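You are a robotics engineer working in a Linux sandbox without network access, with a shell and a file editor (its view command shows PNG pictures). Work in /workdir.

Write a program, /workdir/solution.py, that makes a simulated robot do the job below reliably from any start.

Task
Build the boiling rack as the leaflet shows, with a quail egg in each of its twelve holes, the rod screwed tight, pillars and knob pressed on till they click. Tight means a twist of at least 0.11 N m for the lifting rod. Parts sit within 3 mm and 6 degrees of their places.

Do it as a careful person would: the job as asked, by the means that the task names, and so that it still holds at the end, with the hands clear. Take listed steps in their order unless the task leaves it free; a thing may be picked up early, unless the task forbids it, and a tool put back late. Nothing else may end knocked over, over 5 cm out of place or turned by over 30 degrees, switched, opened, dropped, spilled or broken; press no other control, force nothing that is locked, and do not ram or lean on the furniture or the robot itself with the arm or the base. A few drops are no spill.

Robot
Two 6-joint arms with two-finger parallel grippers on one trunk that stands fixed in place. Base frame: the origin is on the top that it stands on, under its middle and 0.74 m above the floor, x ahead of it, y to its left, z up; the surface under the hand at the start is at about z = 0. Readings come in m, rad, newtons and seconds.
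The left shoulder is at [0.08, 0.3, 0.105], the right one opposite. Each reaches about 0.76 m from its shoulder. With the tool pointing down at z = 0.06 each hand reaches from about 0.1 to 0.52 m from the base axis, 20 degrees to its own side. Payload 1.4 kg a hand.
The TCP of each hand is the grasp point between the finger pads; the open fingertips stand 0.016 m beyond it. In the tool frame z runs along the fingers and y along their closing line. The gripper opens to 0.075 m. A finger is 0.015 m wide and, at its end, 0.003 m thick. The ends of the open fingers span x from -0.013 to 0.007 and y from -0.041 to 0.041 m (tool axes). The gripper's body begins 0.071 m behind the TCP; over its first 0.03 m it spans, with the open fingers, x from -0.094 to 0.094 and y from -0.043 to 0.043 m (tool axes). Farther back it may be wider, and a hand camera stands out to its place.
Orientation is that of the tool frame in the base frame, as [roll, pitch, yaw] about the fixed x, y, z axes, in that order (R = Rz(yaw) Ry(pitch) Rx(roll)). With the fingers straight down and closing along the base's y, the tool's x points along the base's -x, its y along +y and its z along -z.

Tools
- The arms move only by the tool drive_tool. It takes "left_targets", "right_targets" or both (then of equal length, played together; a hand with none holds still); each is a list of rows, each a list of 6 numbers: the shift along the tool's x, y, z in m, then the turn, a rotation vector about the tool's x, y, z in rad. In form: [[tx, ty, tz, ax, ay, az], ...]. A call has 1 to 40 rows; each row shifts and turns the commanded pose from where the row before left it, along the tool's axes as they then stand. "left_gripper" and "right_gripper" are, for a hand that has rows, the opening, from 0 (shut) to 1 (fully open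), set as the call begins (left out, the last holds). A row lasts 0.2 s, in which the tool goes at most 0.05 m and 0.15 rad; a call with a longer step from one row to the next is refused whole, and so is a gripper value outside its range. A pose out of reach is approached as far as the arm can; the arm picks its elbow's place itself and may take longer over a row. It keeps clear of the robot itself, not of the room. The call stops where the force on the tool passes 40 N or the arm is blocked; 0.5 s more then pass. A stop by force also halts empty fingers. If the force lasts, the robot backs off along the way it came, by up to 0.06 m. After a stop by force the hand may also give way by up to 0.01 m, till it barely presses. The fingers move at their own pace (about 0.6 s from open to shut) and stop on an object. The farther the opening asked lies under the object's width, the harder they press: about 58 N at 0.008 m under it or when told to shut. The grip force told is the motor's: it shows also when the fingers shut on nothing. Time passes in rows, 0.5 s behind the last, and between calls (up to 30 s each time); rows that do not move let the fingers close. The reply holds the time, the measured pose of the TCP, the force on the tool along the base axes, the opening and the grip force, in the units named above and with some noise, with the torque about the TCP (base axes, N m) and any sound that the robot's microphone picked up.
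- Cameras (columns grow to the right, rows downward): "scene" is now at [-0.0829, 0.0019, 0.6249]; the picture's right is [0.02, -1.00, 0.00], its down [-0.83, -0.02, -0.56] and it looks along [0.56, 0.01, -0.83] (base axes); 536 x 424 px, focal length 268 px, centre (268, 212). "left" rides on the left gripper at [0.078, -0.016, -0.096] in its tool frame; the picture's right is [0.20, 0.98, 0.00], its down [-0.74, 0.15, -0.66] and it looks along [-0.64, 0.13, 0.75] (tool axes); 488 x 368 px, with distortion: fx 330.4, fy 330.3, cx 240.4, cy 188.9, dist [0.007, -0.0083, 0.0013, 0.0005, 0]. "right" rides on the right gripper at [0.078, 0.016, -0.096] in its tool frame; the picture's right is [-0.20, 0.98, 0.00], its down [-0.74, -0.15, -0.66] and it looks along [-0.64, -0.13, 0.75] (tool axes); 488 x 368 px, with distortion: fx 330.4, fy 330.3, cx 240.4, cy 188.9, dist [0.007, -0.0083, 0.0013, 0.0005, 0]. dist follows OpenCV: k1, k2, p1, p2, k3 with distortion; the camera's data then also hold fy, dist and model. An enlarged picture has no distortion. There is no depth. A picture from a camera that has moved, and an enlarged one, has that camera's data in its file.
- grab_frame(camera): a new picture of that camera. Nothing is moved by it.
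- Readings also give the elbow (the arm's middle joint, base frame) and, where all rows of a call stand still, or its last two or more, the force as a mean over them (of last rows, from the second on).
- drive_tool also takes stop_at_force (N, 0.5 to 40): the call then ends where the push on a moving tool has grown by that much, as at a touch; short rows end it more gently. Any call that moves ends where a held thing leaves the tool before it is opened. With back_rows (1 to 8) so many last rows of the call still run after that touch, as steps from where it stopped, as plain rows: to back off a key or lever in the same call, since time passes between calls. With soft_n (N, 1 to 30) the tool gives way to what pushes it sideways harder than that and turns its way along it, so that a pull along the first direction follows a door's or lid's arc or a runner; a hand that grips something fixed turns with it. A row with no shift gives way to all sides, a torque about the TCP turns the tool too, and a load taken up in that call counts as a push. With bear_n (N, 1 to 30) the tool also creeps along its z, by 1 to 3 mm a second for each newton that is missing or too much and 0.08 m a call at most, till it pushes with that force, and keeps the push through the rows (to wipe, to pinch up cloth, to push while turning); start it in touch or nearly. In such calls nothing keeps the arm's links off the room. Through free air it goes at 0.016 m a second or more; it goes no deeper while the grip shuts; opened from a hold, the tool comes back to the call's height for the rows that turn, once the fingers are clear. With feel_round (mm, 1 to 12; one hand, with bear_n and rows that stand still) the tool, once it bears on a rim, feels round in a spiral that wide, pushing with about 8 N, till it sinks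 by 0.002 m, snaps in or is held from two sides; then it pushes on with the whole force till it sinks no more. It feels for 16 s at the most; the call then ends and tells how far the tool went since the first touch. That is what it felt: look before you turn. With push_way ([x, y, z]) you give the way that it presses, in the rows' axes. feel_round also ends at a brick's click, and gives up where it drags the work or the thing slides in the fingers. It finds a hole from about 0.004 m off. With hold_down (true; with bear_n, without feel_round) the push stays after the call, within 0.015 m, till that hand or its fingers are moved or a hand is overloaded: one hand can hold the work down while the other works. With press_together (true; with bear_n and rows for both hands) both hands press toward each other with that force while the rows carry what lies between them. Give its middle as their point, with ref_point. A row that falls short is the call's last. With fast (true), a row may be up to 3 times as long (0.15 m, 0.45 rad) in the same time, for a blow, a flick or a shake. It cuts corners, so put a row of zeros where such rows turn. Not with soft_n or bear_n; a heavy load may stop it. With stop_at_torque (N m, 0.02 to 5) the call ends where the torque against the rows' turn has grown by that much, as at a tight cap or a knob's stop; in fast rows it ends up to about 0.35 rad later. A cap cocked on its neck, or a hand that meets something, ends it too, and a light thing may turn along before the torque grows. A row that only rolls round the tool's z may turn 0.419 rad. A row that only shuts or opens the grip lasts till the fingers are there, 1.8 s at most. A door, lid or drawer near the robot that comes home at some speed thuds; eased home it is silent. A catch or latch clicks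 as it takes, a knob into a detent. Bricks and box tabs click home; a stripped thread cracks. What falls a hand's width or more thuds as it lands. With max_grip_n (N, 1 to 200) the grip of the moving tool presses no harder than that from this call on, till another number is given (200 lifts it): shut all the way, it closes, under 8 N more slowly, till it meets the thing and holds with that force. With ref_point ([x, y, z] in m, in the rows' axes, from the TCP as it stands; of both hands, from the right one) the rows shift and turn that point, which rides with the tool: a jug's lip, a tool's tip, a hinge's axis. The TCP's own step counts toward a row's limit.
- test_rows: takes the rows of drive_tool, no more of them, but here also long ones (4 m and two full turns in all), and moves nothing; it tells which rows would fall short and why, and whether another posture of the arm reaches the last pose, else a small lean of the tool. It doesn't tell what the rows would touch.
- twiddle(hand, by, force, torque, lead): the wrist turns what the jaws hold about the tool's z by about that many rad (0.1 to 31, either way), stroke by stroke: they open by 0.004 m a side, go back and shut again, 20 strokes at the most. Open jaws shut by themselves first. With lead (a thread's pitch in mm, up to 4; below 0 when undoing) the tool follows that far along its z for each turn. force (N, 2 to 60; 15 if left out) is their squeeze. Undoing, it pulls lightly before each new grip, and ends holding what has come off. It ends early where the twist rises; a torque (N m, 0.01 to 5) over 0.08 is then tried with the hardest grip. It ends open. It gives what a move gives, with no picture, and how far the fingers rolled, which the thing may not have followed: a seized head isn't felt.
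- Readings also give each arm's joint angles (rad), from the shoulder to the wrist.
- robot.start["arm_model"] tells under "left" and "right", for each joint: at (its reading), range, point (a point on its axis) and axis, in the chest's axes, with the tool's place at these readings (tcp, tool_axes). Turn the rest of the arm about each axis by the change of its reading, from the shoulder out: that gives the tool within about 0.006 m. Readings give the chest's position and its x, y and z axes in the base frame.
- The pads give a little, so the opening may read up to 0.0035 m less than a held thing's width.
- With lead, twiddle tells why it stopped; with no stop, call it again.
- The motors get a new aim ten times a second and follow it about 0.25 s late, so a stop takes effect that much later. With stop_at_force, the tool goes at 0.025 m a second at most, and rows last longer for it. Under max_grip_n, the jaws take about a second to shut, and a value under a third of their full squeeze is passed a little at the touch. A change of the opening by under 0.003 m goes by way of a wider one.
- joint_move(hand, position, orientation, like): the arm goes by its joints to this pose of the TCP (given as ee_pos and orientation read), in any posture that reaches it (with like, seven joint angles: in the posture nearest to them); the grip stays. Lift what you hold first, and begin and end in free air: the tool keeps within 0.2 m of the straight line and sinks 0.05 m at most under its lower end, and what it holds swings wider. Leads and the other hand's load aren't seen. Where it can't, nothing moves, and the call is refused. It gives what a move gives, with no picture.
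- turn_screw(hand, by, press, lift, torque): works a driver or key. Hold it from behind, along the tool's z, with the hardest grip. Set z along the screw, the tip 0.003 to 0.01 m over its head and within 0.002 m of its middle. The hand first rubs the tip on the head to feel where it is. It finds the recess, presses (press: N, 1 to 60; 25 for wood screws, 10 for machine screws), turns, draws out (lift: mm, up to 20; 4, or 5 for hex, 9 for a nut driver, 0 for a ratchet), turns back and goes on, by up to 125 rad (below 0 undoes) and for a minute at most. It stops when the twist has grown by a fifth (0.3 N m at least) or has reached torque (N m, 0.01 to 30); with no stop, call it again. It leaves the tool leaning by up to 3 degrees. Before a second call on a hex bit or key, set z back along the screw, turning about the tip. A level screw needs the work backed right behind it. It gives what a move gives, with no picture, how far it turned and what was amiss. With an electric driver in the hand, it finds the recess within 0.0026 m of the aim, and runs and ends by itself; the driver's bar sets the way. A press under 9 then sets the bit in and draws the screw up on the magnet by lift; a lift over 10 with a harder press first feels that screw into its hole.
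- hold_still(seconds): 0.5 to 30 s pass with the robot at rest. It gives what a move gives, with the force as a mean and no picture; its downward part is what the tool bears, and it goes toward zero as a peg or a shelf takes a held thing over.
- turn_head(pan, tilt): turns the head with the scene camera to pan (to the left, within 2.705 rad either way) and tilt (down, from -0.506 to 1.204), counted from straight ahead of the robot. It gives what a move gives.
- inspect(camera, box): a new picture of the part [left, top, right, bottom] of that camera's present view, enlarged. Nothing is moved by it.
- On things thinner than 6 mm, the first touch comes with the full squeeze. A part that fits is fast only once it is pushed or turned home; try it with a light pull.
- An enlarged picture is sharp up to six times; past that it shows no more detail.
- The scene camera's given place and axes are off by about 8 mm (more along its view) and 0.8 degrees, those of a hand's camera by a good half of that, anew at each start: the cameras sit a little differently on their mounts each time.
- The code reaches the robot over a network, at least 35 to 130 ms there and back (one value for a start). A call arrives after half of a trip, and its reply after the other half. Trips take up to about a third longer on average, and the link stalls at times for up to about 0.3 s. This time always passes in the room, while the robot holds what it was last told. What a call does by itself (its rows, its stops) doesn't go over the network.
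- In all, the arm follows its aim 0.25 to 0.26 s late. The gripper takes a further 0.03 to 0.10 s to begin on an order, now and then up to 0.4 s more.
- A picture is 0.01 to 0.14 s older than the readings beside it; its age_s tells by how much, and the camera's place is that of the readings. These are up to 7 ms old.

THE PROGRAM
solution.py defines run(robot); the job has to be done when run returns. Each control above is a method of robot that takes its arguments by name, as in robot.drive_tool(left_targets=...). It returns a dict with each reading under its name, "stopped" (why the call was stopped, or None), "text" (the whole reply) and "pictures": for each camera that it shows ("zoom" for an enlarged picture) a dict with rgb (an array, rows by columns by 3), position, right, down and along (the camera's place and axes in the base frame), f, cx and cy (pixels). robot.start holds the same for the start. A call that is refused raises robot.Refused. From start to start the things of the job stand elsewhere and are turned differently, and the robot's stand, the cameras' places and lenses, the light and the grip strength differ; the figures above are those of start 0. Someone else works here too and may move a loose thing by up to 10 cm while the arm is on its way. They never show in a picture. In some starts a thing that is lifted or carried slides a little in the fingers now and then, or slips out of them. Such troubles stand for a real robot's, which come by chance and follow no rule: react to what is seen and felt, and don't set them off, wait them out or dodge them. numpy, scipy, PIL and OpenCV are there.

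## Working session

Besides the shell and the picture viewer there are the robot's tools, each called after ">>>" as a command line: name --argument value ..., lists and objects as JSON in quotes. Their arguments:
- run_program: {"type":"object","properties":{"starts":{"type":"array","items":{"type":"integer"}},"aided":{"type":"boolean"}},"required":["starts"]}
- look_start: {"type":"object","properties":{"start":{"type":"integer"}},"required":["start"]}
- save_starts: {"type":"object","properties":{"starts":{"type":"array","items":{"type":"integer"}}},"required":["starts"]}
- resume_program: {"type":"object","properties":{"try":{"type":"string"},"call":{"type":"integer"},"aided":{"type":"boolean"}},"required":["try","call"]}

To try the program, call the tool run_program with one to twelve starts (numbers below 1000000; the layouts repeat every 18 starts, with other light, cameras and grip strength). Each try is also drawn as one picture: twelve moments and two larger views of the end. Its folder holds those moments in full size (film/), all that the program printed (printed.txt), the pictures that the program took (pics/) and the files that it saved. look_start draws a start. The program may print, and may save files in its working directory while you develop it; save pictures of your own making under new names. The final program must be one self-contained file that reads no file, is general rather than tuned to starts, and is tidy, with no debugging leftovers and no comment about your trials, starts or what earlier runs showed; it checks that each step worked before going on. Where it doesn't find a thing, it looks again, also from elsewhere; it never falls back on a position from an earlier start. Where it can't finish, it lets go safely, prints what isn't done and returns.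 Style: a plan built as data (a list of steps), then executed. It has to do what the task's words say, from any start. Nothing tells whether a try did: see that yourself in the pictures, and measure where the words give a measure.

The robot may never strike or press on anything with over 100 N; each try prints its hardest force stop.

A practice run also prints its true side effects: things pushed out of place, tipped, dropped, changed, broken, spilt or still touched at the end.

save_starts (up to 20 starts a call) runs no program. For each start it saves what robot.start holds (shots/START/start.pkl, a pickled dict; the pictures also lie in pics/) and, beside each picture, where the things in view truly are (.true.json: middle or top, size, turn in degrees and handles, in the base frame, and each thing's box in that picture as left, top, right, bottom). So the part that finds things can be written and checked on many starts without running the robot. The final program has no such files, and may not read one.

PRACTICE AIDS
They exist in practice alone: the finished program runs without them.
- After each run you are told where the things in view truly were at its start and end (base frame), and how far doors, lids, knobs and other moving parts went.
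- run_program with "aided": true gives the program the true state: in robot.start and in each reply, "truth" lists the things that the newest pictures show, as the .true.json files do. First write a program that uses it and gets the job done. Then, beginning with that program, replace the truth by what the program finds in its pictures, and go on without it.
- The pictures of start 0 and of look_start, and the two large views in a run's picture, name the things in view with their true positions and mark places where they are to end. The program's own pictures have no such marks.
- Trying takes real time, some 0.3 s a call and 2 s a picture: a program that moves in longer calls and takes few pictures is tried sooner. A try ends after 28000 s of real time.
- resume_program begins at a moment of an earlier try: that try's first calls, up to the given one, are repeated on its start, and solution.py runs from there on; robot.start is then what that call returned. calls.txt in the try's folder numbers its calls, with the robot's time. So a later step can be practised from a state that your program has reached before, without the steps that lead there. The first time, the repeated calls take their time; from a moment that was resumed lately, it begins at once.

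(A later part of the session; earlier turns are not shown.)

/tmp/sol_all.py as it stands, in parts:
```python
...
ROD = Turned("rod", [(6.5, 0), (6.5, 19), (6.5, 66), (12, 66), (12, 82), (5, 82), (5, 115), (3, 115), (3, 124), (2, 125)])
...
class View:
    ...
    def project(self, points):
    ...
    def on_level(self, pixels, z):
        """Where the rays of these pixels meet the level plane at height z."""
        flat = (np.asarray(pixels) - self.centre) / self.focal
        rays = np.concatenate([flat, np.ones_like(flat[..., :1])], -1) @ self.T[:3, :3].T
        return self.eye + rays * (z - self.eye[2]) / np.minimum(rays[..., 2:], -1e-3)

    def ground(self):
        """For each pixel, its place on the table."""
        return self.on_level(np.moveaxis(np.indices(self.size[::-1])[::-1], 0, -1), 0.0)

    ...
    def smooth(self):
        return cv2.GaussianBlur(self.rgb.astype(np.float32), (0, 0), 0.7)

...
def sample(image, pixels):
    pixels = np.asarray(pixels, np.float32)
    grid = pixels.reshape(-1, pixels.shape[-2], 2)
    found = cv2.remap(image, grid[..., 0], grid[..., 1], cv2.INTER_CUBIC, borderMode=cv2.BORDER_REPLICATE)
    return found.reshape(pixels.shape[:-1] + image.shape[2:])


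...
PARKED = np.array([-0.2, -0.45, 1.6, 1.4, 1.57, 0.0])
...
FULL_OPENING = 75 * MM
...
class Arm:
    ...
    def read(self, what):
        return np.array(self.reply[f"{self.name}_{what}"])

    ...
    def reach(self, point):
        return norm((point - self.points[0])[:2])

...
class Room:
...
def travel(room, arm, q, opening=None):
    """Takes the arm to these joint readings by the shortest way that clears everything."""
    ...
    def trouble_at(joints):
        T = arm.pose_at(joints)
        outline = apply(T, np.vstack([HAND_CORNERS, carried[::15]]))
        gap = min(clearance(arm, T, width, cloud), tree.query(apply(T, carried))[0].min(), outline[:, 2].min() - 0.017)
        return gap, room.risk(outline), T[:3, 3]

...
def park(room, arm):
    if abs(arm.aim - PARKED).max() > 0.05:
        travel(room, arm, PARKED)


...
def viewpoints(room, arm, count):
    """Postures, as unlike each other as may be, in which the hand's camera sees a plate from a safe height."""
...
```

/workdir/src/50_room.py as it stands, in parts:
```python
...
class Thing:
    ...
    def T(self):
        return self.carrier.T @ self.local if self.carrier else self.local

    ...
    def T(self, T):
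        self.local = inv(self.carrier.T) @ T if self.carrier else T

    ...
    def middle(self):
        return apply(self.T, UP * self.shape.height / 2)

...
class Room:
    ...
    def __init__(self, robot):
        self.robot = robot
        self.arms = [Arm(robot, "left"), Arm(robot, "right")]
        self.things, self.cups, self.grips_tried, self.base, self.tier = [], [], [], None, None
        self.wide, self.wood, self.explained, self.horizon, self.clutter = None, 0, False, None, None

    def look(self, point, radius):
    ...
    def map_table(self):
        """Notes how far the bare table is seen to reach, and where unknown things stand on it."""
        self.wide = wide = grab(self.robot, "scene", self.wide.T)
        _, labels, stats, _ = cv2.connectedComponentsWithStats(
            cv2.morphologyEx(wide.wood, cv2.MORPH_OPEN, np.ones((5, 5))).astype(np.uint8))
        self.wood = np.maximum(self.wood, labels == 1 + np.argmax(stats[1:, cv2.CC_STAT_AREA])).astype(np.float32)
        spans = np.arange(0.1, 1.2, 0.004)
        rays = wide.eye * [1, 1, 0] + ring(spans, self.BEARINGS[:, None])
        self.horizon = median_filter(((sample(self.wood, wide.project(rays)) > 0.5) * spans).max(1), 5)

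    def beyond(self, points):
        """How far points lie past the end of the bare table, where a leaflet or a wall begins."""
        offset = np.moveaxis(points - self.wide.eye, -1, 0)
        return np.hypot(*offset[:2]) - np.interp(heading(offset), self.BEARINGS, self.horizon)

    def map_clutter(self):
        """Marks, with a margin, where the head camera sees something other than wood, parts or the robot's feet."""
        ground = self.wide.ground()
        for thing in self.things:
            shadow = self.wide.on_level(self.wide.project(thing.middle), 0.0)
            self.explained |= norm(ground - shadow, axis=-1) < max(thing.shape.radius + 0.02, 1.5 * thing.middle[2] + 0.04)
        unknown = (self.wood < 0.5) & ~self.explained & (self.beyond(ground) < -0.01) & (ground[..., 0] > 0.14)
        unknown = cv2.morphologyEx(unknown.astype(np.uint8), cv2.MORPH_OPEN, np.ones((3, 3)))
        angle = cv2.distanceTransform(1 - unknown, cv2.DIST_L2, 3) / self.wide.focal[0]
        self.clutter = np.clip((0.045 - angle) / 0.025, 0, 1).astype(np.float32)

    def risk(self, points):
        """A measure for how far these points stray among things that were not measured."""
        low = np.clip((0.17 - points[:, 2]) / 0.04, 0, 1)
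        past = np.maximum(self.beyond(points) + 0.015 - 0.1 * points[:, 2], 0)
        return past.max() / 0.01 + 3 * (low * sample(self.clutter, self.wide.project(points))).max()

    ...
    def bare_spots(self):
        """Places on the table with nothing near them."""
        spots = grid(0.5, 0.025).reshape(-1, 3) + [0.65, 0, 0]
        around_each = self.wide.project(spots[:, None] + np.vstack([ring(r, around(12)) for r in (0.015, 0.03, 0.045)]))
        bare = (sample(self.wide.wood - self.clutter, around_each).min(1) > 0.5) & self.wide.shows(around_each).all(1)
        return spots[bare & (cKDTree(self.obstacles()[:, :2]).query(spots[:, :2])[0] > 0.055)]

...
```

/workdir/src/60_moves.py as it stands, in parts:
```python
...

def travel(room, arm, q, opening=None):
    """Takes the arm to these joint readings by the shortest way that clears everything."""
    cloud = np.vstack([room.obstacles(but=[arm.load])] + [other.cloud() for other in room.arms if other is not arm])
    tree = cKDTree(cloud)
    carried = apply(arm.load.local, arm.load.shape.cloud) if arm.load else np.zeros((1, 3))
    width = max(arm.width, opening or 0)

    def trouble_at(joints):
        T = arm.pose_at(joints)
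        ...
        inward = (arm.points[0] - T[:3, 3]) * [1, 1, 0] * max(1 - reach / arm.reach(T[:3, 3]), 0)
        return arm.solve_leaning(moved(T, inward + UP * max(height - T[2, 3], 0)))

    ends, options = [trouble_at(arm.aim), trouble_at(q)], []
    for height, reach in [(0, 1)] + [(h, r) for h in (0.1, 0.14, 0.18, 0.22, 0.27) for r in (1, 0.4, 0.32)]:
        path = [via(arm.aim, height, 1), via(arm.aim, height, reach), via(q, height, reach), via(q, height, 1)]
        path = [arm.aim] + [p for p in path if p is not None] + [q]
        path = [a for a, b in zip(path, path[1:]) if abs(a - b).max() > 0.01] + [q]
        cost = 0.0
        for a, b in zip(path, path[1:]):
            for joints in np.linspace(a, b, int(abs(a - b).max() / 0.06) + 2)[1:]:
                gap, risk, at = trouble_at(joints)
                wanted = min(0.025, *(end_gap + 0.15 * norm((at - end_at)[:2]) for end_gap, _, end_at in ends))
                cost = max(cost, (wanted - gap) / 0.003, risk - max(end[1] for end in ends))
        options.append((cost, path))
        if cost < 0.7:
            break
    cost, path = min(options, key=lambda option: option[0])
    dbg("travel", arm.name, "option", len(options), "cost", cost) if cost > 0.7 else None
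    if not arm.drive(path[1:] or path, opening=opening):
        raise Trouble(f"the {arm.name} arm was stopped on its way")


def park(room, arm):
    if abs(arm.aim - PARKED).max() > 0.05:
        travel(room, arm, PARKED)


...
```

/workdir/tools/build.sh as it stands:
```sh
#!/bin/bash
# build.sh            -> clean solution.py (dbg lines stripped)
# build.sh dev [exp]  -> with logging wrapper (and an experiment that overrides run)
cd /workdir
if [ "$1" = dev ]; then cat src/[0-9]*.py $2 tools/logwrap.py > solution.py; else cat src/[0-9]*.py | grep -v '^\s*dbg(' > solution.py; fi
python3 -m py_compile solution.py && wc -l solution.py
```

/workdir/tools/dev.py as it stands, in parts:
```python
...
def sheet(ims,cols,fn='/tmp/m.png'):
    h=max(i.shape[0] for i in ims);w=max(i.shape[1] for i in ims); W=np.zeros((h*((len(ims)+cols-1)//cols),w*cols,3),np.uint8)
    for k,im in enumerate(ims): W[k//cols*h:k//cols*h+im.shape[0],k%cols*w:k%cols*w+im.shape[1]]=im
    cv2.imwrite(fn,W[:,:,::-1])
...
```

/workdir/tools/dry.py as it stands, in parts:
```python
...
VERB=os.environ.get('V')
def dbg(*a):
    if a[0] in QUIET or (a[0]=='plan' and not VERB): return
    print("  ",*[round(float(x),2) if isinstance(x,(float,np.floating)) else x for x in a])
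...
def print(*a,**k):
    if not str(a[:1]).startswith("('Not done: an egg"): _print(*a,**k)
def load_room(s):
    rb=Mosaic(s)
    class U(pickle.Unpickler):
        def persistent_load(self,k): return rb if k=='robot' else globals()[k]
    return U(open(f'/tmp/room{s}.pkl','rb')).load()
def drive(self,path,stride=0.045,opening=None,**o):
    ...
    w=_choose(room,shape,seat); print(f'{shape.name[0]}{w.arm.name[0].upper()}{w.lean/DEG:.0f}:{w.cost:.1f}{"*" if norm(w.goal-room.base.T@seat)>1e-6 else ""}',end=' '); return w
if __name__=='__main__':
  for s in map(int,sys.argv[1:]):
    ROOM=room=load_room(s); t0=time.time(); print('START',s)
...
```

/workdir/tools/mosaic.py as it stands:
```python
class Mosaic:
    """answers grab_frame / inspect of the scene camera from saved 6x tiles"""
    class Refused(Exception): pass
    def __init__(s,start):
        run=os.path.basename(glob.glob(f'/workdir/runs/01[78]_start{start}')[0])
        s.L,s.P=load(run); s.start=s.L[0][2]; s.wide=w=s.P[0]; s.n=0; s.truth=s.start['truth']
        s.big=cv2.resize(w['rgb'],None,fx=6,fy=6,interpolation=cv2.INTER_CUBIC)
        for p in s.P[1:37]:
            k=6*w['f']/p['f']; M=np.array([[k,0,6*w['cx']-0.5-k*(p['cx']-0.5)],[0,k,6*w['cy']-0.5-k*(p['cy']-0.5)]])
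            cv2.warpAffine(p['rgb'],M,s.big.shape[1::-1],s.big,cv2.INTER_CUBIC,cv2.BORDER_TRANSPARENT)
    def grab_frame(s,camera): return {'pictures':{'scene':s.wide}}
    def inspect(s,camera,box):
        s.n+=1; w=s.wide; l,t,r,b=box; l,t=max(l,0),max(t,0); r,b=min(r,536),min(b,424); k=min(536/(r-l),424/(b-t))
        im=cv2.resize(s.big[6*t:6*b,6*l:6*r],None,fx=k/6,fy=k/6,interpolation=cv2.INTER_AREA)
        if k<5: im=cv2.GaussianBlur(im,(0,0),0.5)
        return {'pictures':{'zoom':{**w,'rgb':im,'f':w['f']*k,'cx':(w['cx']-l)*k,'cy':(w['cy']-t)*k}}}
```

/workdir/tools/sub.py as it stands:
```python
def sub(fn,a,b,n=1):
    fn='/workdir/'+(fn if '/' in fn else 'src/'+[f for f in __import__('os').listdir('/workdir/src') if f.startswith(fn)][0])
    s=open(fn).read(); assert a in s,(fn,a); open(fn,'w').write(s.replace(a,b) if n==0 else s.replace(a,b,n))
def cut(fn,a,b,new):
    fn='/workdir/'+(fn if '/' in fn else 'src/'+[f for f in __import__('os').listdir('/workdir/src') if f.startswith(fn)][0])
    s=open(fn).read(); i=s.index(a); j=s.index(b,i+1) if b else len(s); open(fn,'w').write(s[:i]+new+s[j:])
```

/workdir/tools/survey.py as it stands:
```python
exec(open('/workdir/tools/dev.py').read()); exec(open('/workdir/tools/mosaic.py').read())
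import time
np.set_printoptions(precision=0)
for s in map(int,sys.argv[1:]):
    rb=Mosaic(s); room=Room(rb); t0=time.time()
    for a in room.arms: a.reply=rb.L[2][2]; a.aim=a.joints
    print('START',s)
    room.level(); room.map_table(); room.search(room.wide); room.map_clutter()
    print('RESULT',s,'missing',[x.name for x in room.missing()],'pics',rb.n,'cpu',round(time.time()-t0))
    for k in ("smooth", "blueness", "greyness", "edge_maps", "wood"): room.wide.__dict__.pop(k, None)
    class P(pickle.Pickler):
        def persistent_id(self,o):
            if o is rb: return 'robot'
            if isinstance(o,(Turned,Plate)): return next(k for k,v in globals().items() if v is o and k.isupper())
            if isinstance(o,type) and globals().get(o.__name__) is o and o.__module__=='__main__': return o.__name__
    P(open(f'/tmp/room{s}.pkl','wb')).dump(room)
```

```bash
cd /workdir && export OMP_NUM_THREADS=1 && sleep 45; grep -h RESULT /tmp/s1.txt | tail -3; cat > tools/clutter.py <<'E'
import sys
args=sys.argv[1:]; sys.argv=sys.argv[:1]
exec(open('/workdir/tools/dry.py').read())
ims=[]
for s in map(int,args):
    room=load_room(s); room.explained=False; room.map_clutter(); im=room.wide.rgb.astype(float).copy()
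    im=(im*(1-0.45*room.clutter[...,None])+0.45*room.clutter[...,None]*np.array([0,120,255])).astype(np.uint8)
    for p in room.bare_spots(): cv2.circle(im,tuple(room.wide.project(p).round().astype(int)),1,(0,255,0),-1)
    im=np.ascontiguousarray(im[90:370,40:500]); cv2.putText(im,str(s%18),(4,14),0,0.5,(255,255,0),1); ims.append(im)
sheet(ims,3)
E
python3 tools/clutter.py 19 21 26 30 34 22 28 23 35
```

```text
RESULT 21 missing [] pics 31 cpu 17
RESULT 22 missing [] pics 31 cpu 16
RESULT 23 missing ['rod'] pics 85 cpu 213Traceback (most recent call last):
  File "/workdir/tools/clutter.py", line 8, in <module>
    for p in room.bare_spots(): cv2.circle(im,tuple(room.wide.project(p).round().astype(int)),1,(0,255,0),-1)
             ~~~~~~~~~~~~~~~^^
  File "/tmp/sol_all.py", line 1141, in bare_spots
    return spots[bare & (cKDTree(self.obstacles()[:, :2]).query(spots[:, :2])[0] > 0.055)]
                                 ~~~~~~~~~~~~~~^^
  File "/tmp/sol_all.py", line 1145, in obstacles
    return np.vstack([thing.cloud() for thing in self.things + self.cups if thing not in but])
                                                               ^^^^^^^^^
AttributeError: 'Room' object has no attribute 'cups'
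```

View /tmp/m.png

```text
The path /tmp/m.png does not exist. Please provide a valid path.
```

```bash
cd /workdir && export OMP_NUM_THREADS=1 && while pgrep -f survey.py >/dev/null; do sleep 3; done; grep -h RESULT /tmp/s1.txt | tail -3; python3 tools/clutter.py 19 21 26 30 34 22 28 23 35
```

```text
RESULT 24 missing [] pics 31 cpu 17
RESULT 25 missing [] pics 31 cpu 16
RESULT 26 missing [] pics 40 cpu 102
```

View /tmp/m.png

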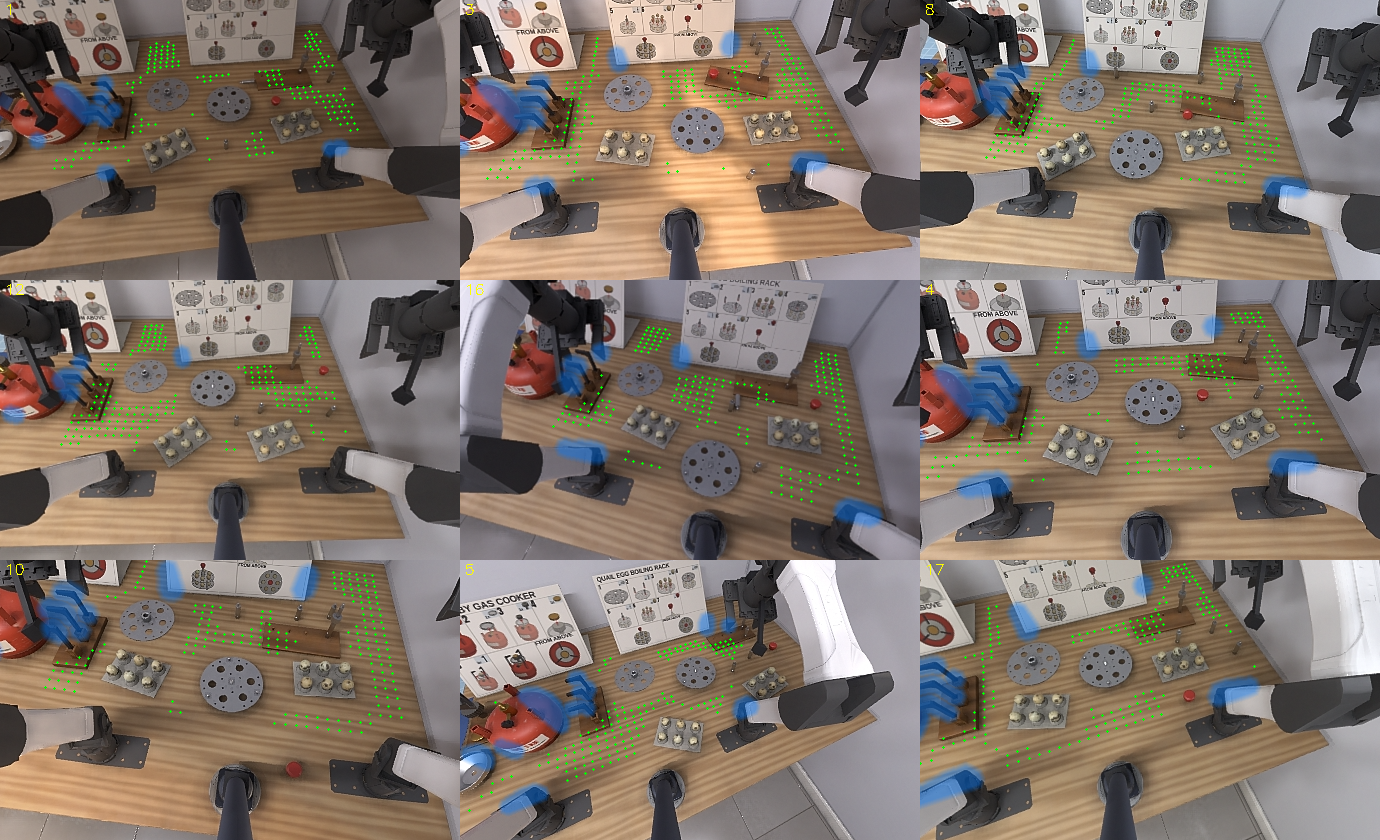

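```bash
cd /workdir && export OMP_NUM_THREADS=1 && sed -n 64,91p src/30*.py; cat > /tmp/a.py <<'E'
import sys
args=sys.argv[1:]; sys.argv=sys.argv[:1]
exec(open('/workdir/tools/dry.py').read())
ims=[]
for s in map(int,args):
    room=load_room(s); w=room.wide; g=np.log(w.smooth[...,1]+5); wood=room.wood
    loc=cv2.GaussianBlur(g*wood,(0,0),25)/(cv2.GaussianBlur(wood,(0,0),25)+1e-6)
    d=np.exp(g-loc)
    r=(w.smooth[...,1]+2)/(w.smooth[...,0]+2); r/=np.median(r[wood>0])
    for m,lv in ((d,(0.35,0.5,0.7)),(r,(0.75,0.85,0.92))):
        im=w.rgb.copy()
        for l,c in zip(lv[::-1],((0,255,0),(0,120,255),(255,0,255))): im[(m<l)&(wood>0)]=c
        ims.append(np.ascontiguousarray(im[100:300,60:420]))
sheet(ims,4)
E
python3 /tmp/a.py 19 21 26 30 34 22 28 23
```

```text
    @cached_property
    def wood(self):
        red, green = self.smooth[..., 0], self.smooth[..., 1]
        plain = (self.blueness < self.wood_blueness + 0.14) & (green > 0.5 * red) & (red > 35)
        return (plain | (red > 245) & (green > 170) & (self.blueness < 0.85)).astype(np.float32)

    @cached_property
    def greyness(self):
        """Near zero on wood in any light, high on metal."""
        return self.smooth[..., 2] - self.wood_blueness * self.smooth[..., 0]

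    @cached_property
    def edge_maps(self):
        """For eight directions: how clearly each pixel lies on a sharp edge across that direction."""
        fine = np.log(self.smooth + 25)
        fine -= cv2.GaussianBlur(fine, (0, 0), 2.5)
        gx, gy = cv2.Sobel(fine, -1, 1, 0) / 8, cv2.Sobel(fine, -1, 0, 1) / 8
        across = np.array([norm(gx * np.float32(np.cos(a)) + gy * np.float32(np.sin(a)), axis=-1)
                           for a in around(16)[:8]])
        lengthwise = np.roll(across, 4, 0)
        return (across - lengthwise) / (across + lengthwise + 0.02)


def grab(robot, camera, T=None):
    return View(camera, robot.grab_frame(camera=camera)["pictures"][camera], T)
```

View /tmp/m.png

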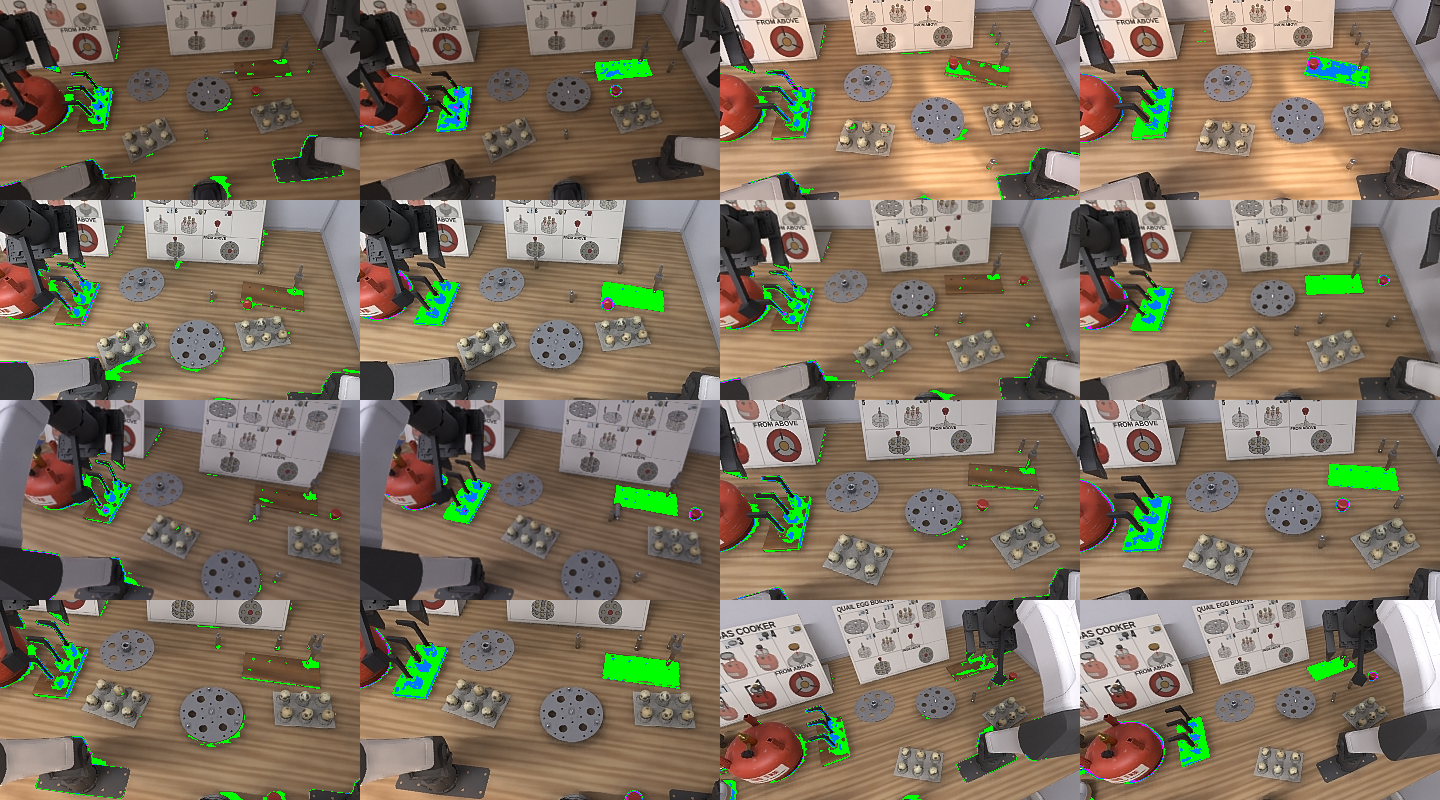

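```bash
cd /workdir && export OMP_NUM_THREADS=1 && cat > /tmp/e.py <<'E'
exec(open('/workdir/tools/sub.py').read())
cut('50','    def map_clutter(self):','    def risk(self','''    def map_clutter(self):
        """Marks, with a margin, where the head camera sees neither the table top nor parts in their holders."""
        ground, (red, green, _) = self.wide.ground(), np.moveaxis(self.wide.smooth + 2, -1, 0)
        pale = green / red > 0.94 * np.median((green / red)[self.wood > 0.5])
        lit = green > 0.6 * cv2.medianBlur(self.wide.rgb, 31)[..., 1]
        self.bare = (self.wide.wood > 0.5) & pale & lit
        self.explained |= self.bare
        for thing in filter(lambda thing: not thing.carrier, self.things):
            shadow = self.wide.on_level(self.wide.project(thing.middle), 0.0)
            self.explained |= norm(ground - shadow, axis=-1) < max(thing.shape.radius, 2.4 * thing.middle[2]) + 0.02
        unknown = ~self.explained & (self.beyond(ground) < -0.01) & (ground[..., 0] > 0.14)
        unknown = cv2.morphologyEx(unknown.astype(np.uint8), cv2.MORPH_OPEN, np.ones((3, 3)))
        angle = cv2.distanceTransform(1 - unknown, cv2.DIST_L2, 3) / self.wide.focal[0]
        self.clutter = np.clip((0.045 - angle) / 0.025, 0, 1).astype(np.float32)

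''')
sub('50','''        self.wide, self.wood, self.explained, self.horizon, self.clutter = None, 0, False, None, None
''','''        self.wide, self.horizon, self.wood, self.bare, self.explained, self.clutter = None, None, 0, False, False, None
''')
sub('50','sample(self.wide.wood - self.clutter, around_each)','sample(self.bare - self.clutter, around_each)')
sub('50','''"""Notes how far the bare table is seen to reach, and where unknown things stand on it."""''','''"""Notes how far the wood of the table is seen to reach."""''')
E
python3 /tmp/e.py; sed -i 's/im\[90:370,40:500\]/im[100:330,50:480]/' tools/clutter.py; sed -i "s/    return U(open(f'\/tmp\/room{s}.pkl','rb')).load()/    room=U(open(f'\/tmp\/room{s}.pkl','rb')).load(); room.explained=False; room.map_clutter(); return room/" tools/dry.py; python3 tools/clutter.py 19 21 26 30 34 22 28 23 35 18 20 24
```

```text
(no output)
```

View /tmp/m.png

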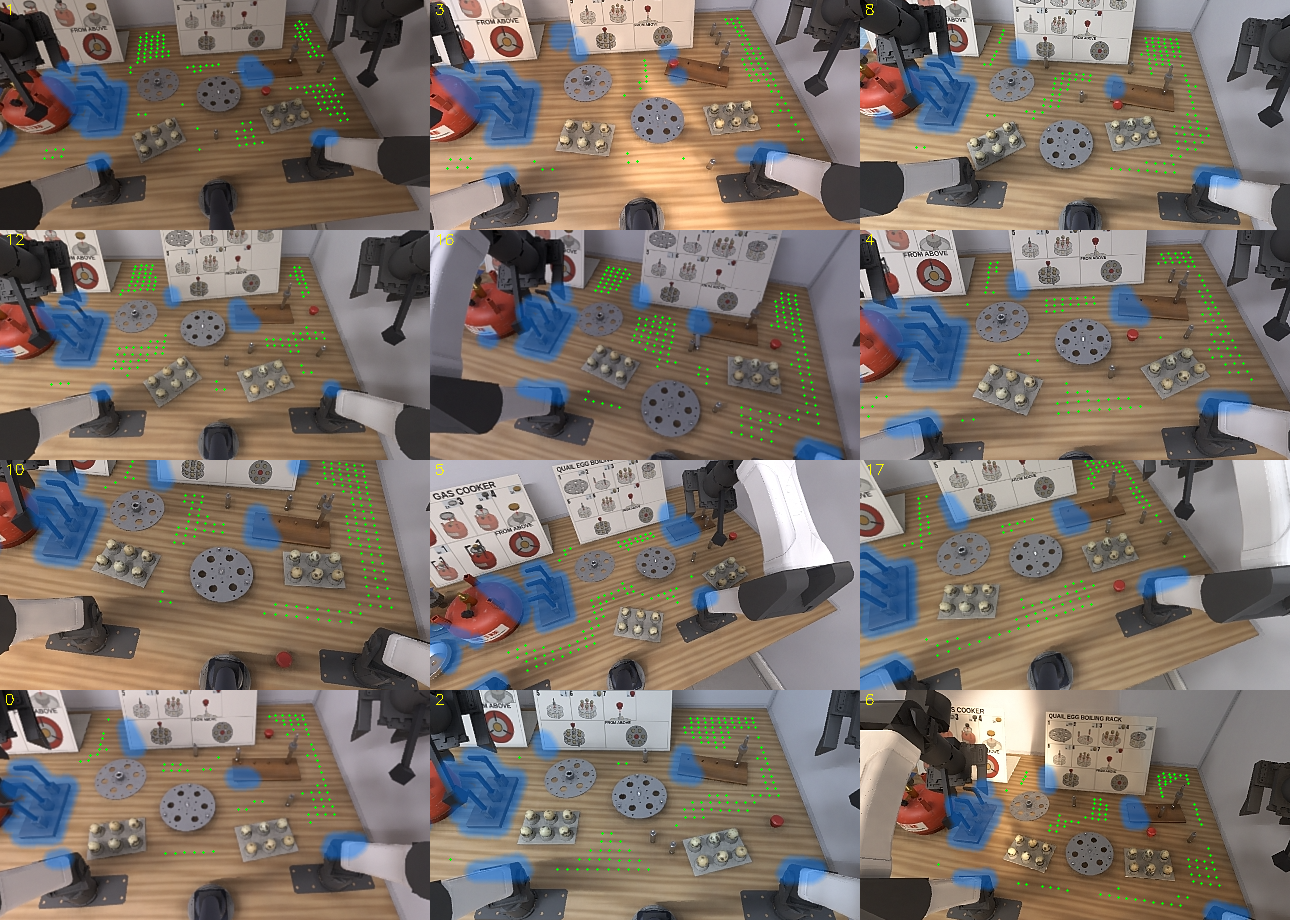

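```bash
cd /workdir && export OMP_NUM_THREADS=1 && cat > /tmp/e.py <<'E'
exec(open('/workdir/tools/sub.py').read())
sub('50','''            shadow = self.wide.on_level(self.wide.project(thing.middle), 0.0)
            self.explained |= norm(ground - shadow, axis=-1) < max(thing.shape.radius, 2.4 * thing.middle[2]) + 0.02
''','''            holder = 0.21 if thing.shape is ROD else max(thing.shape.radius + 0.02, 0.075)
            self.explained |= norm(ground - thing.T[:3, 3], axis=-1) < holder
''')
E
python3 /tmp/e.py; python3 tools/clutter.py 19 21 26 30 34 22 25 27 29 31 32 33; (timeout 1500 python3 tools/dry.py 19 21 26 34 22 28 18 20 24 > /tmp/d1.txt 2>&1 &); cp /tmp/m.png /tmp/m2.png;  (timeout 1500 python3 tools/dry.py 25 27 29 30 31 32 33 35 > /tmp/d2.txt 2>&1 &)
```

```text
(no output)
```

View /tmp/m2.png

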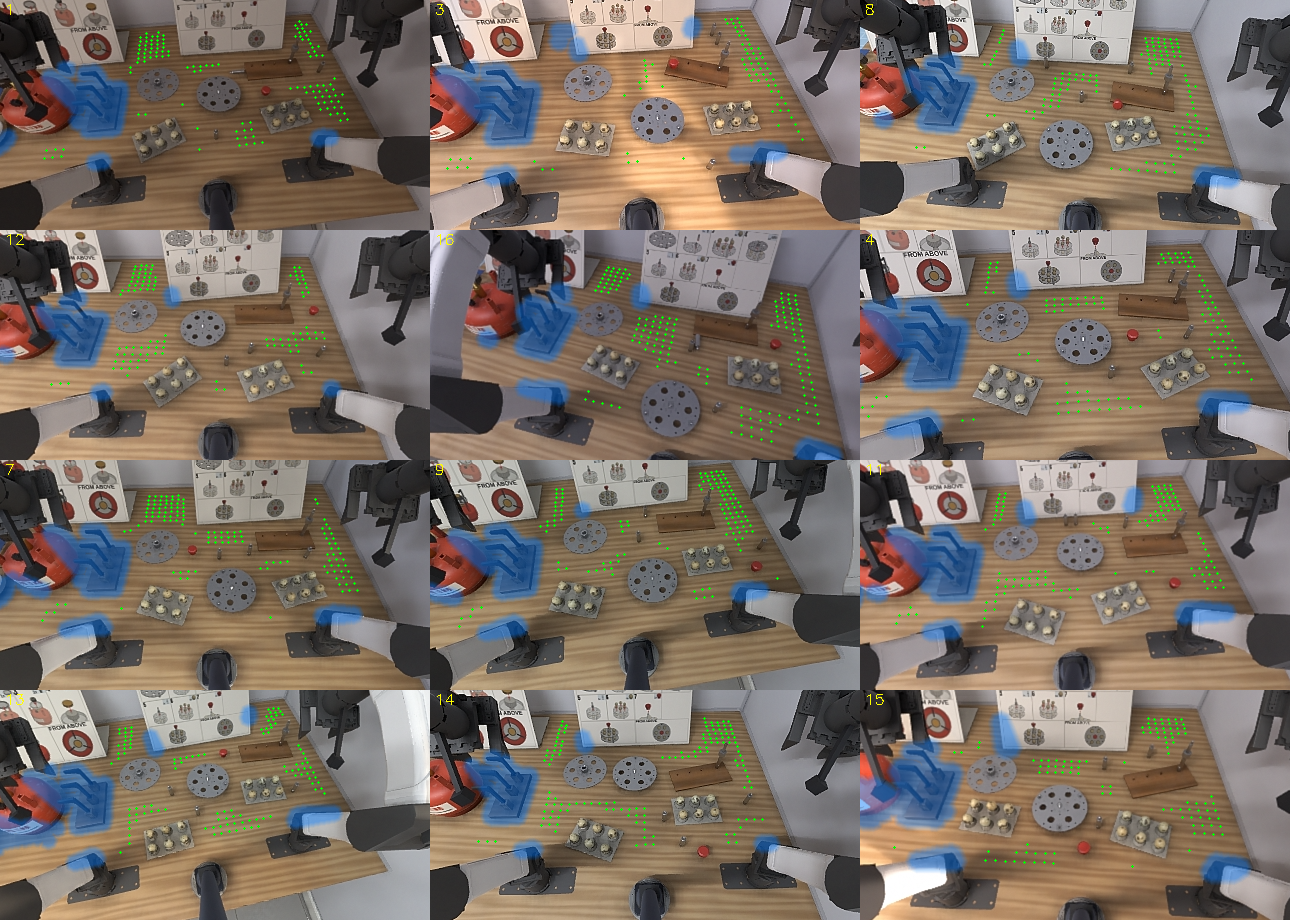

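```bash
cd /workdir && export OMP_NUM_THREADS=1 && for i in $(seq 185); do pgrep -f "tools/dry.p[y]" >/dev/null || break; sleep 3; done; cat /tmp/d1.txt /tmp/d2.txt | cut -c1-330
```

```text
(no output)
```

```bash
cd /workdir && export OMP_NUM_THREADS=1 && for i in $(seq 185); do pgrep -f "tools/dry.p[y]" >/dev/null || break; sleep 3; done; cat /tmp/d1.txt /tmp/d2.txt | cut -c1-330
```

```text
START 19
pL-48:7.9* pR12:2.1 pL0:1.6 pR0:1.4 eL12:2.1 eR0:1.8 eR12:1.9 eR12:1.8 eR0:1.6 eR0:1.2 uL18:2.7 rR18:2.5    stroke right [150.   0. 225.]
eL-16:3.4 eR12:2.0 eR6:2.6 eR0:1.9 eR36:4.0 eL-16:4.9 kR18:2.3 
cpu 75
START 21
pR-8:1.8 pR24:3.0 pR36:4.0 eL6:1.7 eL0:1.7 eR12:1.8 eL0:1.4 eR0:1.9 eR0:1.1 uL12:3.5 rR12:2.0    stroke right [165.   0. 225.]
eR0:1.2    travel right option 16 cost 0.93
eL0:2.2 eR0:1.4 eL-16:3.2 eR0:1.6 eR0:1.8 kR12:2.3 
cpu 43
START 26
pL0:1.7 pR18:3.1 pL48:5.2* pL0:1.0 eR0:1.3 eR0:1.4 eL12:3.2 eR0:1.3 eL0:1.2 eL0:1.4 uL0:2.7 rR18:2.3    stroke left [ 60.   0. 225.]
eR6:1.8 eL0:1.9 eL-8:3.3 eR0:1.6 eL-16:4.2    travel left option 16 cost 1.15
eL-16:5.6 kR-36:5.3* kL12:2.1 
cpu 137
START 34
pR0:1.2 pR0:1.7 pL-48:5.8* pL0:0.9 eR0:1.3 eL12:1.8 eR0:1.1 eR0:1.5 eL0:0.9 eL0:1.3 uL0:1.4 rR24:2.9    stroke left [ 45.   0. 225.]
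eR0:1.4 eL0:1.7 eR0:1.4 eR0:2.2 eL0:1.7 eL0:2.0 kR12:2.1 
cpu 82
START 22
pR12:2.0 pR0:1.5 pR24:3.0 eL12:2.1    travel left option 16 cost 1.02
eL0:1.9 eR12:1.9 eL0:1.5 eR0:1.6 eR0:1.2 uL18:2.9    travel left option 16 cost 0.71
rR18:2.5    stroke right [150.   0. 225.]
eR12:1.9    travel right option 16 cost 0.91
eR12:2.1 eR6:2.2 eR0:1.5 eR42:5.5 eL-16:4.6 kR18:2.3 
cpu 60
START 28
pL12:2.6 pR6:1.9 pR18:3.1    travel right option 16 cost 1.06
   travel right option 16 cost 2.22
eR0:1.4 eR0:1.6 eR0:1.1 eL6:2.0 eR0:1.2 eL0:1.3 uL0:1.4    travel left option 16 cost 1.18
rR18:2.5    stroke left [ 60.   0. 225.]
eL12:2.1 eR0:1.9 eR0:1.9 eL-8:3.7 eL-16:4.1    travel left option 16 cost 1.77
   travel left option 16 cost 1.82
eL-16:4.3 kL12:2.1 
cpu 75
START 18
pR12:2.0 pR-8:3.0    travel right option 16 cost 1.84
pL36:4.4 eR6:1.6 eR0:1.6 eL18:3.3 eR0:1.2 eL-8:2.7 eL0:1.1 uL12:2.4    travel left option 16 cost 0.86
rR24:2.9    stroke left [ 75.   0. 240.]
eL0:1.4 eR0:2.2 eL0:1.7 eL0:1.7 eL-16:4.4 eL-16:4.7 kR30:5.6 
cpu 102
START 20
pL12:2.3 pR0:1.4 pL36:4.8 eR18:2.8    travel right option 16 cost 0.96
eL18:2.5 eR0:2.2 eR0:1.3 eL6:3.1 eL-8:3.3 uL24:3.0    travel left option 16 cost 1.19
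rR24:3.0    stroke left [ 75.   6. 225.]
eL18:3.3 eL12:2.7 eL12:2.6 eR0:2.1 eL-16:4.3    travel left option 16 cost 1.15
eL18:5.3 kR24:2.7 
cpu 87
START 24
pR12:2.1 pR0:1.6 pL12:2.2 eR0:1.3 eR0:1.7 eL12:1.9 eR0:1.1 eR0:1.4 eL0:1.3 uL0:2.3 rR18:2.6    stroke left [ 60.   0. 225.]
eL6:1.6    travel left option 16 cost 0.99
eR0:1.8 eL0:1.5 eL6:2.1 eL12:2.2 eL-16:4.1 kR18:2.4 
cpu 39
START 25
pR0:1.4 pR0:1.3 pR0:1.4 eR0:1.5 eR0:1.5 eR12:1.8 eL0:1.3 eR0:1.9 eR0:1.1 uL6:2.2 rR12:2.0    stroke right [165.   0. 225.]
eL-8:2.7 eR0:1.2 eR0:1.7 eR0:1.4 eR0:2.6 eL-16:4.9 kR18:2.6 
cpu 57
START 27
pR0:1.3 pR0:1.6 pR-8:3.0 eL6:1.6 eR0:1.6 eR12:1.7 eL0:1.2 eR0:1.4 eR0:1.0 uL12:2.3    travel left option 16 cost 2.07
rR12:2.0    stroke right [165.   0. 225.]
eR0:1.1 eR0:1.2 eL12:2.7 eL0:1.8 eR24:5.9    travel right option 16 cost 1.02
eL-16:4.2 kR12:1.7 
cpu 60
START 29
pR30:4.9 pR42:5.4 pL36:4.4 eR12:2.3 eL12:2.1 eR6:1.9 eR0:1.7 eR12:2.1 eR0:2.0 uL18:4.2 rR18:2.8    stroke right [150.   6. 225.]
eR18:2.7 eL18:2.7 eR12:2.3 eL12:2.2 eR0:1.9 eR12:2.3 kR18:2.5 
cpu 126
START 30
pL18:2.8 pR0:1.4 pL12:2.2    travel left option 16 cost 1.13
eR12:2.0 eR6:1.9 eL30:3.3    travel left option 16 cost 1.19
eR6:1.7 eL6:2.2 eL0:1.5 uL6:2.1    travel left option 16 cost 0.98
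rR30:3.3    stroke left [ 75.   6. 225.]
eL18:2.5 eR12:2.5 eL-16:2.9    travel left option 16 cost 0.79
eR-8:2.4 eL0:2.1 eL18:2.8 kR30:3.3 
cpu 71
START 31
pR12:2.0 pR0:1.6 pR12:2.2 eR0:1.7 eL6:2.0 eR12:2.0 eL6:2.1 eR0:1.9 eR0:1.6 uL24:3.2    travel left option 16 cost 1.33
rR18:2.6    stroke right [150.   0. 225.]
eR12:2.1 eL18:2.5 eR6:1.9 eR0:1.5 eR0:1.8 eR12:2.4 kR18:2.6 
cpu 48
START 32
pL24:3.1 pR6:1.6 pR24:2.8 eR18:2.5 eL12:2.1 eR12:2.4 eR6:1.9 eL6:1.8 eL0:1.4 uL12:2.6    travel left option 16 cost 1.8
   travel left option 16 cost 1.1
rR30:3.3    stroke left [ 30.  12. 135.]
eR42:4.7 eL18:3.2 eR18:2.6 eR12:2.3 eL18:3.2 eL12:2.2 kL24:3.1 
cpu 73
START 33
pR6:1.8 pR24:3.3 pR12:2.4 eR12:2.3 eR0:1.6 eL6:2.2 eR0:1.6 eL-8:2.8 eL0:1.5 uL-8:4.1 rR24:3.0    stroke left [ 75.   0. 225.]
eL12:2.1 eR12:2.4 eL0:1.5 eR0:2.2 eL0:4.7    travel right option 16 cost 1.22
eL12:5.0 kL12:2.0 
cpu 72
START 35
pR12:2.1 pR0:1.3 pR0:1.3 eR0:1.5 eL12:2.2    travel left option 16 cost 0.9
eR0:1.7 eL0:1.8 eR0:1.5 eR0:1.5 uL18:3.3    travel left option 16 cost 2.96
   travel left option 16 cost 1.8
rR18:2.6    stroke right [150.   0. 225.]
eL18:3.3 eR12:2.0 eR0:1.9 eL24:3.1 eR6:2.5 eL-8:5.1 kR-16:3.1 
cpu 66
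```

```bash
cd /workdir && export OMP_NUM_THREADS=1 && cat > /tmp/e.py <<'E'
exec(open('/workdir/tools/sub.py').read())
sub('60','''                cost = max(cost, (wanted''','''                dbg("worst", len(options), "gap", gap, "wanted", wanted, "risk", risk, at, ends) if False else None
                cost = max(cost, (wanted''')
E
sed -e 's/^def dbg(\*a):$/def dbg(*a):/' tools/dry.py > /tmp/dry2.py; python3 - <<'E'
s=open('/tmp/dry2.py').read()
src=open('/workdir/src/60_moves.py').read()
t=src[src.index('def travel'):src.index('def park')]
t=t.replace("        cost = 0.0\n","        cost = 0.0; why=None\n").replace("                cost = max(cost, (wanted - gap) / 0.003, risk - max(end[1] for end in ends))\n","                c=max((wanted - gap) / 0.003, risk - max(end[1] for end in ends))\n                if c>cost: cost=c; why=(round(gap*1e3),round(wanted*1e3),round(float(risk),1),at)\n").replace("options.append((cost, path))","options.append((cost, path, why))").replace("cost, path = min","cost, path, why = min").replace('"cost", cost)','"cost", cost, why,"ends",[(round(g*1e3),round(float(r),1),a) for g,r,a in ends])')
s=s.replace("if __name__=='__main__':",t+"\nif __name__=='__main__':")
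open('/tmp/dry2.py','w').write(s)
E
(python3 /tmp/dry2.py 35 27 > /tmp/d1.txt &) ; python3 /tmp/dry2.py 28 32 > /tmp/d2.txt; sleep 5; grep -ho "travel.*" /tmp/d1.txt /tmp/d2.txt | sed 's/array//g' | cut -c1-200
```

```text
travel left option 16 cost 0.9 (29, 17, 0.9, ([0.23, 0.12, 0.08])) ends [(16, 0.0, ([0.23, 0.12, 0.06])), (12, 0.0, ([ 0.35, -0.  ,  0.06]))]
travel left option 16 cost 2.96 (35, 8, 3.0, ([0.44, 0.15, 0.07])) ends [(141, 0.0, ([0.26, 0.34, 0.27])), (7, 0.1, ([0.43, 0.16, 0.04]))]
travel left option 16 cost 1.8 (84, 12, 3.0, ([0.44, 0.15, 0.13])) ends [(11, 1.2, ([0.43, 0.15, 0.05])), (12, 0.0, ([ 0.35, -0.05,  0.1 ]))]
travel left option 16 cost 2.07 (37, 8, 2.4, ([0.45, 0.13, 0.07])) ends [(141, 0.0, ([0.26, 0.34, 0.27])), (8, 0.3, ([0.45, 0.13, 0.04]))]
travel right option 16 cost 1.02 (54, 14, 2.4, ([0.25, 0.2 , 0.1 ])) ends [(13, 1.4, ([0.24, 0.19, 0.06])), (15, 0.0, ([ 0.23, -0.13,  0.11]))]
travel right option 16 cost 1.06 (56, 25, 3.0, ([ 0.48, -0.13,  0.13])) ends [(24, 0.0, ([ 0.21, -0.03,  0.1 ])), (32, 1.9, ([ 0.48, -0.13,  0.1 ]))]
travel right option 16 cost 2.22 (39, 12, 3.0, ([ 0.48, -0.12,  0.1 ])) ends [(11, 0.8, ([ 0.48, -0.13,  0.07])), (13, 0.0, ([0.19, 0.08, 0.08]))]
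travel left option 16 cost 1.18 (27, 11, 3.0, ([0.43, 0.3 , 0.07])) ends [(10, 1.8, ([0.43, 0.3 , 0.05])), (12, 0.0, ([0.24, 0.04, 0.11]))]
travel left option 16 cost 1.77 (84, 25, 3.0, ([0.29, 0.32, 0.14])) ends [(19, 0.0, ([0.27, 0.07, 0.12])), (34, 1.2, ([0.28, 0.32, 0.08]))]
travel left option 16 cost 1.82 (93, 19, 3.0, ([0.3 , 0.32, 0.14])) ends [(15, 1.2, ([0.28, 0.32, 0.06])), (15, 0.0, ([0.19, 0.05, 0.11]))]
travel left option 16 cost 1.8 (104, 10, 3.0, ([0.45, 0.21, 0.14])) ends [(12, 0.0, ([0.38, 0.06, 0.07])), (8, 1.2, ([0.44, 0.21, 0.04]))]
travel left option 16 cost 1.1 (75, 12, 3.1, ([0.45, 0.21, 0.14])) ends [(11, 2.0, ([0.44, 0.21, 0.05])), (12, 0.0, ([0.41, 0.03, 0.11]))]
```

```bash
cd /workdir && export OMP_NUM_THREADS=1 && cat > /tmp/e.py <<'E'
exec(open('/workdir/tools/sub.py').read())
cut('60','        cost = 0.0\n','    cost, path = min(','''        tight, astray = 0.0, 0.0
        for a, b in zip(path, path[1:]):
            for joints in np.linspace(a, b, int(abs(a - b).max() / 0.06) + 2)[1:]:
                gap, risk, at = trouble_at(joints)
                wanted = min(0.025, *(end_gap + 0.15 * norm((at - end_at)[:2]) for end_gap, _, end_at in ends))
                allowed = max(0.0, *(end_risk - 20 * norm((at - end_at)[:2]) for _, end_risk, end_at in ends))
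                tight, astray = max(tight, (wanted - gap) / 0.003), astray + 0.35 * max(risk - allowed, 0)
        options.append((tight + astray, path))
        if tight + astray < 0.7:
            break
''')
E
python3 /tmp/e.py; cat > /tmp/a.py <<'E'
import sys
args=sys.argv[1:]; sys.argv=sys.argv[:1]
exec(open('/workdir/tools/dry.py').read())
for s in map(int,args):
    ROOM=room=load_room(s); print('S',s)
    for a in room.arms: a.calibrated=True; a.drive([PARKED])
    for arm in room.arms:
        for q,p in viewpoints(room,arm,10): travel(room,arm,q,FULL_OPENING)
        park(room,arm)
E
(python3 /tmp/a.py 18 19 20 21 22 23 24 25 26 > /tmp/d1.txt &); python3 /tmp/a.py 27 28 29 30 31 32 33 34 35 > /tmp/d2.txt; sleep 10; cat /tmp/d1.txt /tmp/d2.txt | tr '\n' ' ' | sed 's/S /\n/g; s/  */ /g'
```

```text
18 viewpoints left 323 viewpoints right 239 travel right option 16 cost 1.02 
19 viewpoints left 291 viewpoints right 300 
20 viewpoints left 273 viewpoints right 181 travel right option 16 cost 0.71 
21 viewpoints left 282 viewpoints right 299 
22 viewpoints left 249 viewpoints right 237 
23 viewpoints left 93 travel left option 16 cost 19.55 travel left option 16 cost 14.23 viewpoints right 223 travel right option 16 cost 1.3 
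24 viewpoints left 309 viewpoints right 255 
25 viewpoints left 301 viewpoints right 269 
26 viewpoints left 274 travel left option 16 cost 0.93 travel left option 16 cost 0.74 viewpoints right 226 
27 viewpoints left 285 viewpoints right 259 
28 viewpoints left 292 viewpoints right 241 
29 viewpoints left 244 viewpoints right 252 
30 viewpoints left 252 travel left option 16 cost 0.9 viewpoints right 198 
31 viewpoints left 218 viewpoints right 263 
32 viewpoints left 272 viewpoints right 201 
33 viewpoints left 260 viewpoints right 185 
34 viewpoints left 242 viewpoints right 166 travel right option 16 cost 3.57 
35 viewpoints left 263 viewpoints right 298 
```

```bash
cd /workdir && export OMP_NUM_THREADS=1 && cat > /tmp/b.py <<'E'
import sys
args=sys.argv[1:]; sys.argv=sys.argv[:1]
exec(open('/workdir/tools/dry.py').read())
src=open('/workdir/src/60_moves.py').read()
t=src[src.index('def travel'):src.index('def park')]
t=t.replace("    if not arm.drive","""    if cost>3:
        for a, b in zip(path, path[1:]):
            for joints in np.linspace(a, b, int(abs(a - b).max() / 0.12) + 2):
                g,r,at=trouble_at(joints); print('      ',round(g*1e3),round(float(r),1),at,end=';')
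            print()
    if not arm.drive""")
exec(t)
for s in map(int,args):
    ROOM=room=load_room(s); print('S',s)
    for a in room.arms: a.calibrated=True; a.drive([PARKED])
    for arm in room.arms:
        for q,p in viewpoints(room,arm,10): travel(room,arm,q,FULL_OPENING)
        park(room,arm)
E
python3 /tmp/b.py 23 34 | sed 's/  */ /g' | cut -c1-420
```

```text
S 23
 viewpoints left 93
 travel left option 16 cost 19.55
 141 1.6 [0.26 0.34 0.27]; 146 4.3 [0.27 0.33 0.27]; 151 5.3 [0.28 0.31 0.27]; 158 5.1 [0.29 0.29 0.28]; 166 2.7 [0.3 0.27 0.28]; 175 1.3 [0.31 0.25 0.27]; 185 1.7 [0.32 0.23 0.27]; 197 0.5 [0.32 0.21 0.27]; 209 3.0 [0.33 0.19 0.27]; 223 4.2 [0.33 0.16 0.27]; 233 3.9 [0.33 0.13 0.27];
 233 3.9 [0.33 0.13 0.27]; 235 0.8 [0.36 0.12 0.27]; 235 0.0 [0.39 0.1 0.27]; 232 0.0 [0.42 0.08 0.27];
 232 0.0 [0.42 0.08 0.27]; 186 0.0 [0.42 0.08 0.22]; 139 0.0 [0.42 0.08 0.17]; 90 0.0 [0.42 0.08 0.13];
 travel left option 16 cost 14.23
 127 0.0 [ 0.36 -0.04 0.16]; 177 0.0 [ 0.36 -0.04 0.22]; 228 0.0 [ 0.36 -0.04 0.27];
 228 0.0 [ 0.36 -0.04 0.27]; 232 0.0 [ 0.34 -0.01 0.27]; 233 0.0 [0.32 0.01 0.27]; 233 0.0 [0.29 0.04 0.27]; 230 0.0 [0.27 0.06 0.27];
 230 0.0 [0.27 0.06 0.27]; 231 0.0 [0.28 0.08 0.27]; 231 0.0 [0.29 0.1 0.27]; 231 0.0 [0.29 0.13 0.27]; 223 0.0 [0.29 0.15 0.27]; 216 0.6 [0.29 0.17 0.27]; 210 2.2 [0.29 0.19 0.27]; 206 3.3 [0.29 0.22 0.27]; 202 3.8 [0.29 0.24 0.27]; 187 4.0 [0.29 0.26 0.27]; 173 4.0 [0.28 0.28 0.27]; 160 3.2 [0.27 0.3 0.27]; 149 1.7 [0.27 0.32 0.27]; 141 1.6 [0.26 0.34 0.27];
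 viewpoints right 223
 travel right option 16 cost 1.3
S 34
 viewpoints left 242
 viewpoints right 166
 travel right option 16 cost 3.57
 141 12.7 [ 0.26 -0.34 0.27]; 137 14.4 [ 0.26 -0.33 0.26]; 135 16.2 [ 0.27 -0.32 0.25]; 134 0.0 [ 0.27 -0.31 0.25]; 135 0.0 [ 0.28 -0.3 0.24]; 137 0.0 [ 0.28 -0.29 0.23]; 140 0.0 [ 0.28 -0.27 0.22]; 144 0.0 [ 0.28 -0.26 0.21]; 143 0.0 [ 0.28 -0.25 0.2 ]; 134 0.0 [ 0.28 -0.23 0.19]; 123 0.0 [ 0.28 -0.22 0.18]; 113 0.0 [ 0.28 -0.2 0.17]; 104 0.0 [ 0.28 -0.18 0.16]; 94 0.0 [ 0.27 -0.17 0.15]; 91 0.0 [ 0.26 -0.15 0.14]; 
```

```bash
cd /workdir && tools/build.sh dev && python3 -c "import ast;ast.parse(open('solution.py').read())"
```

```text
1950 solution.py
```

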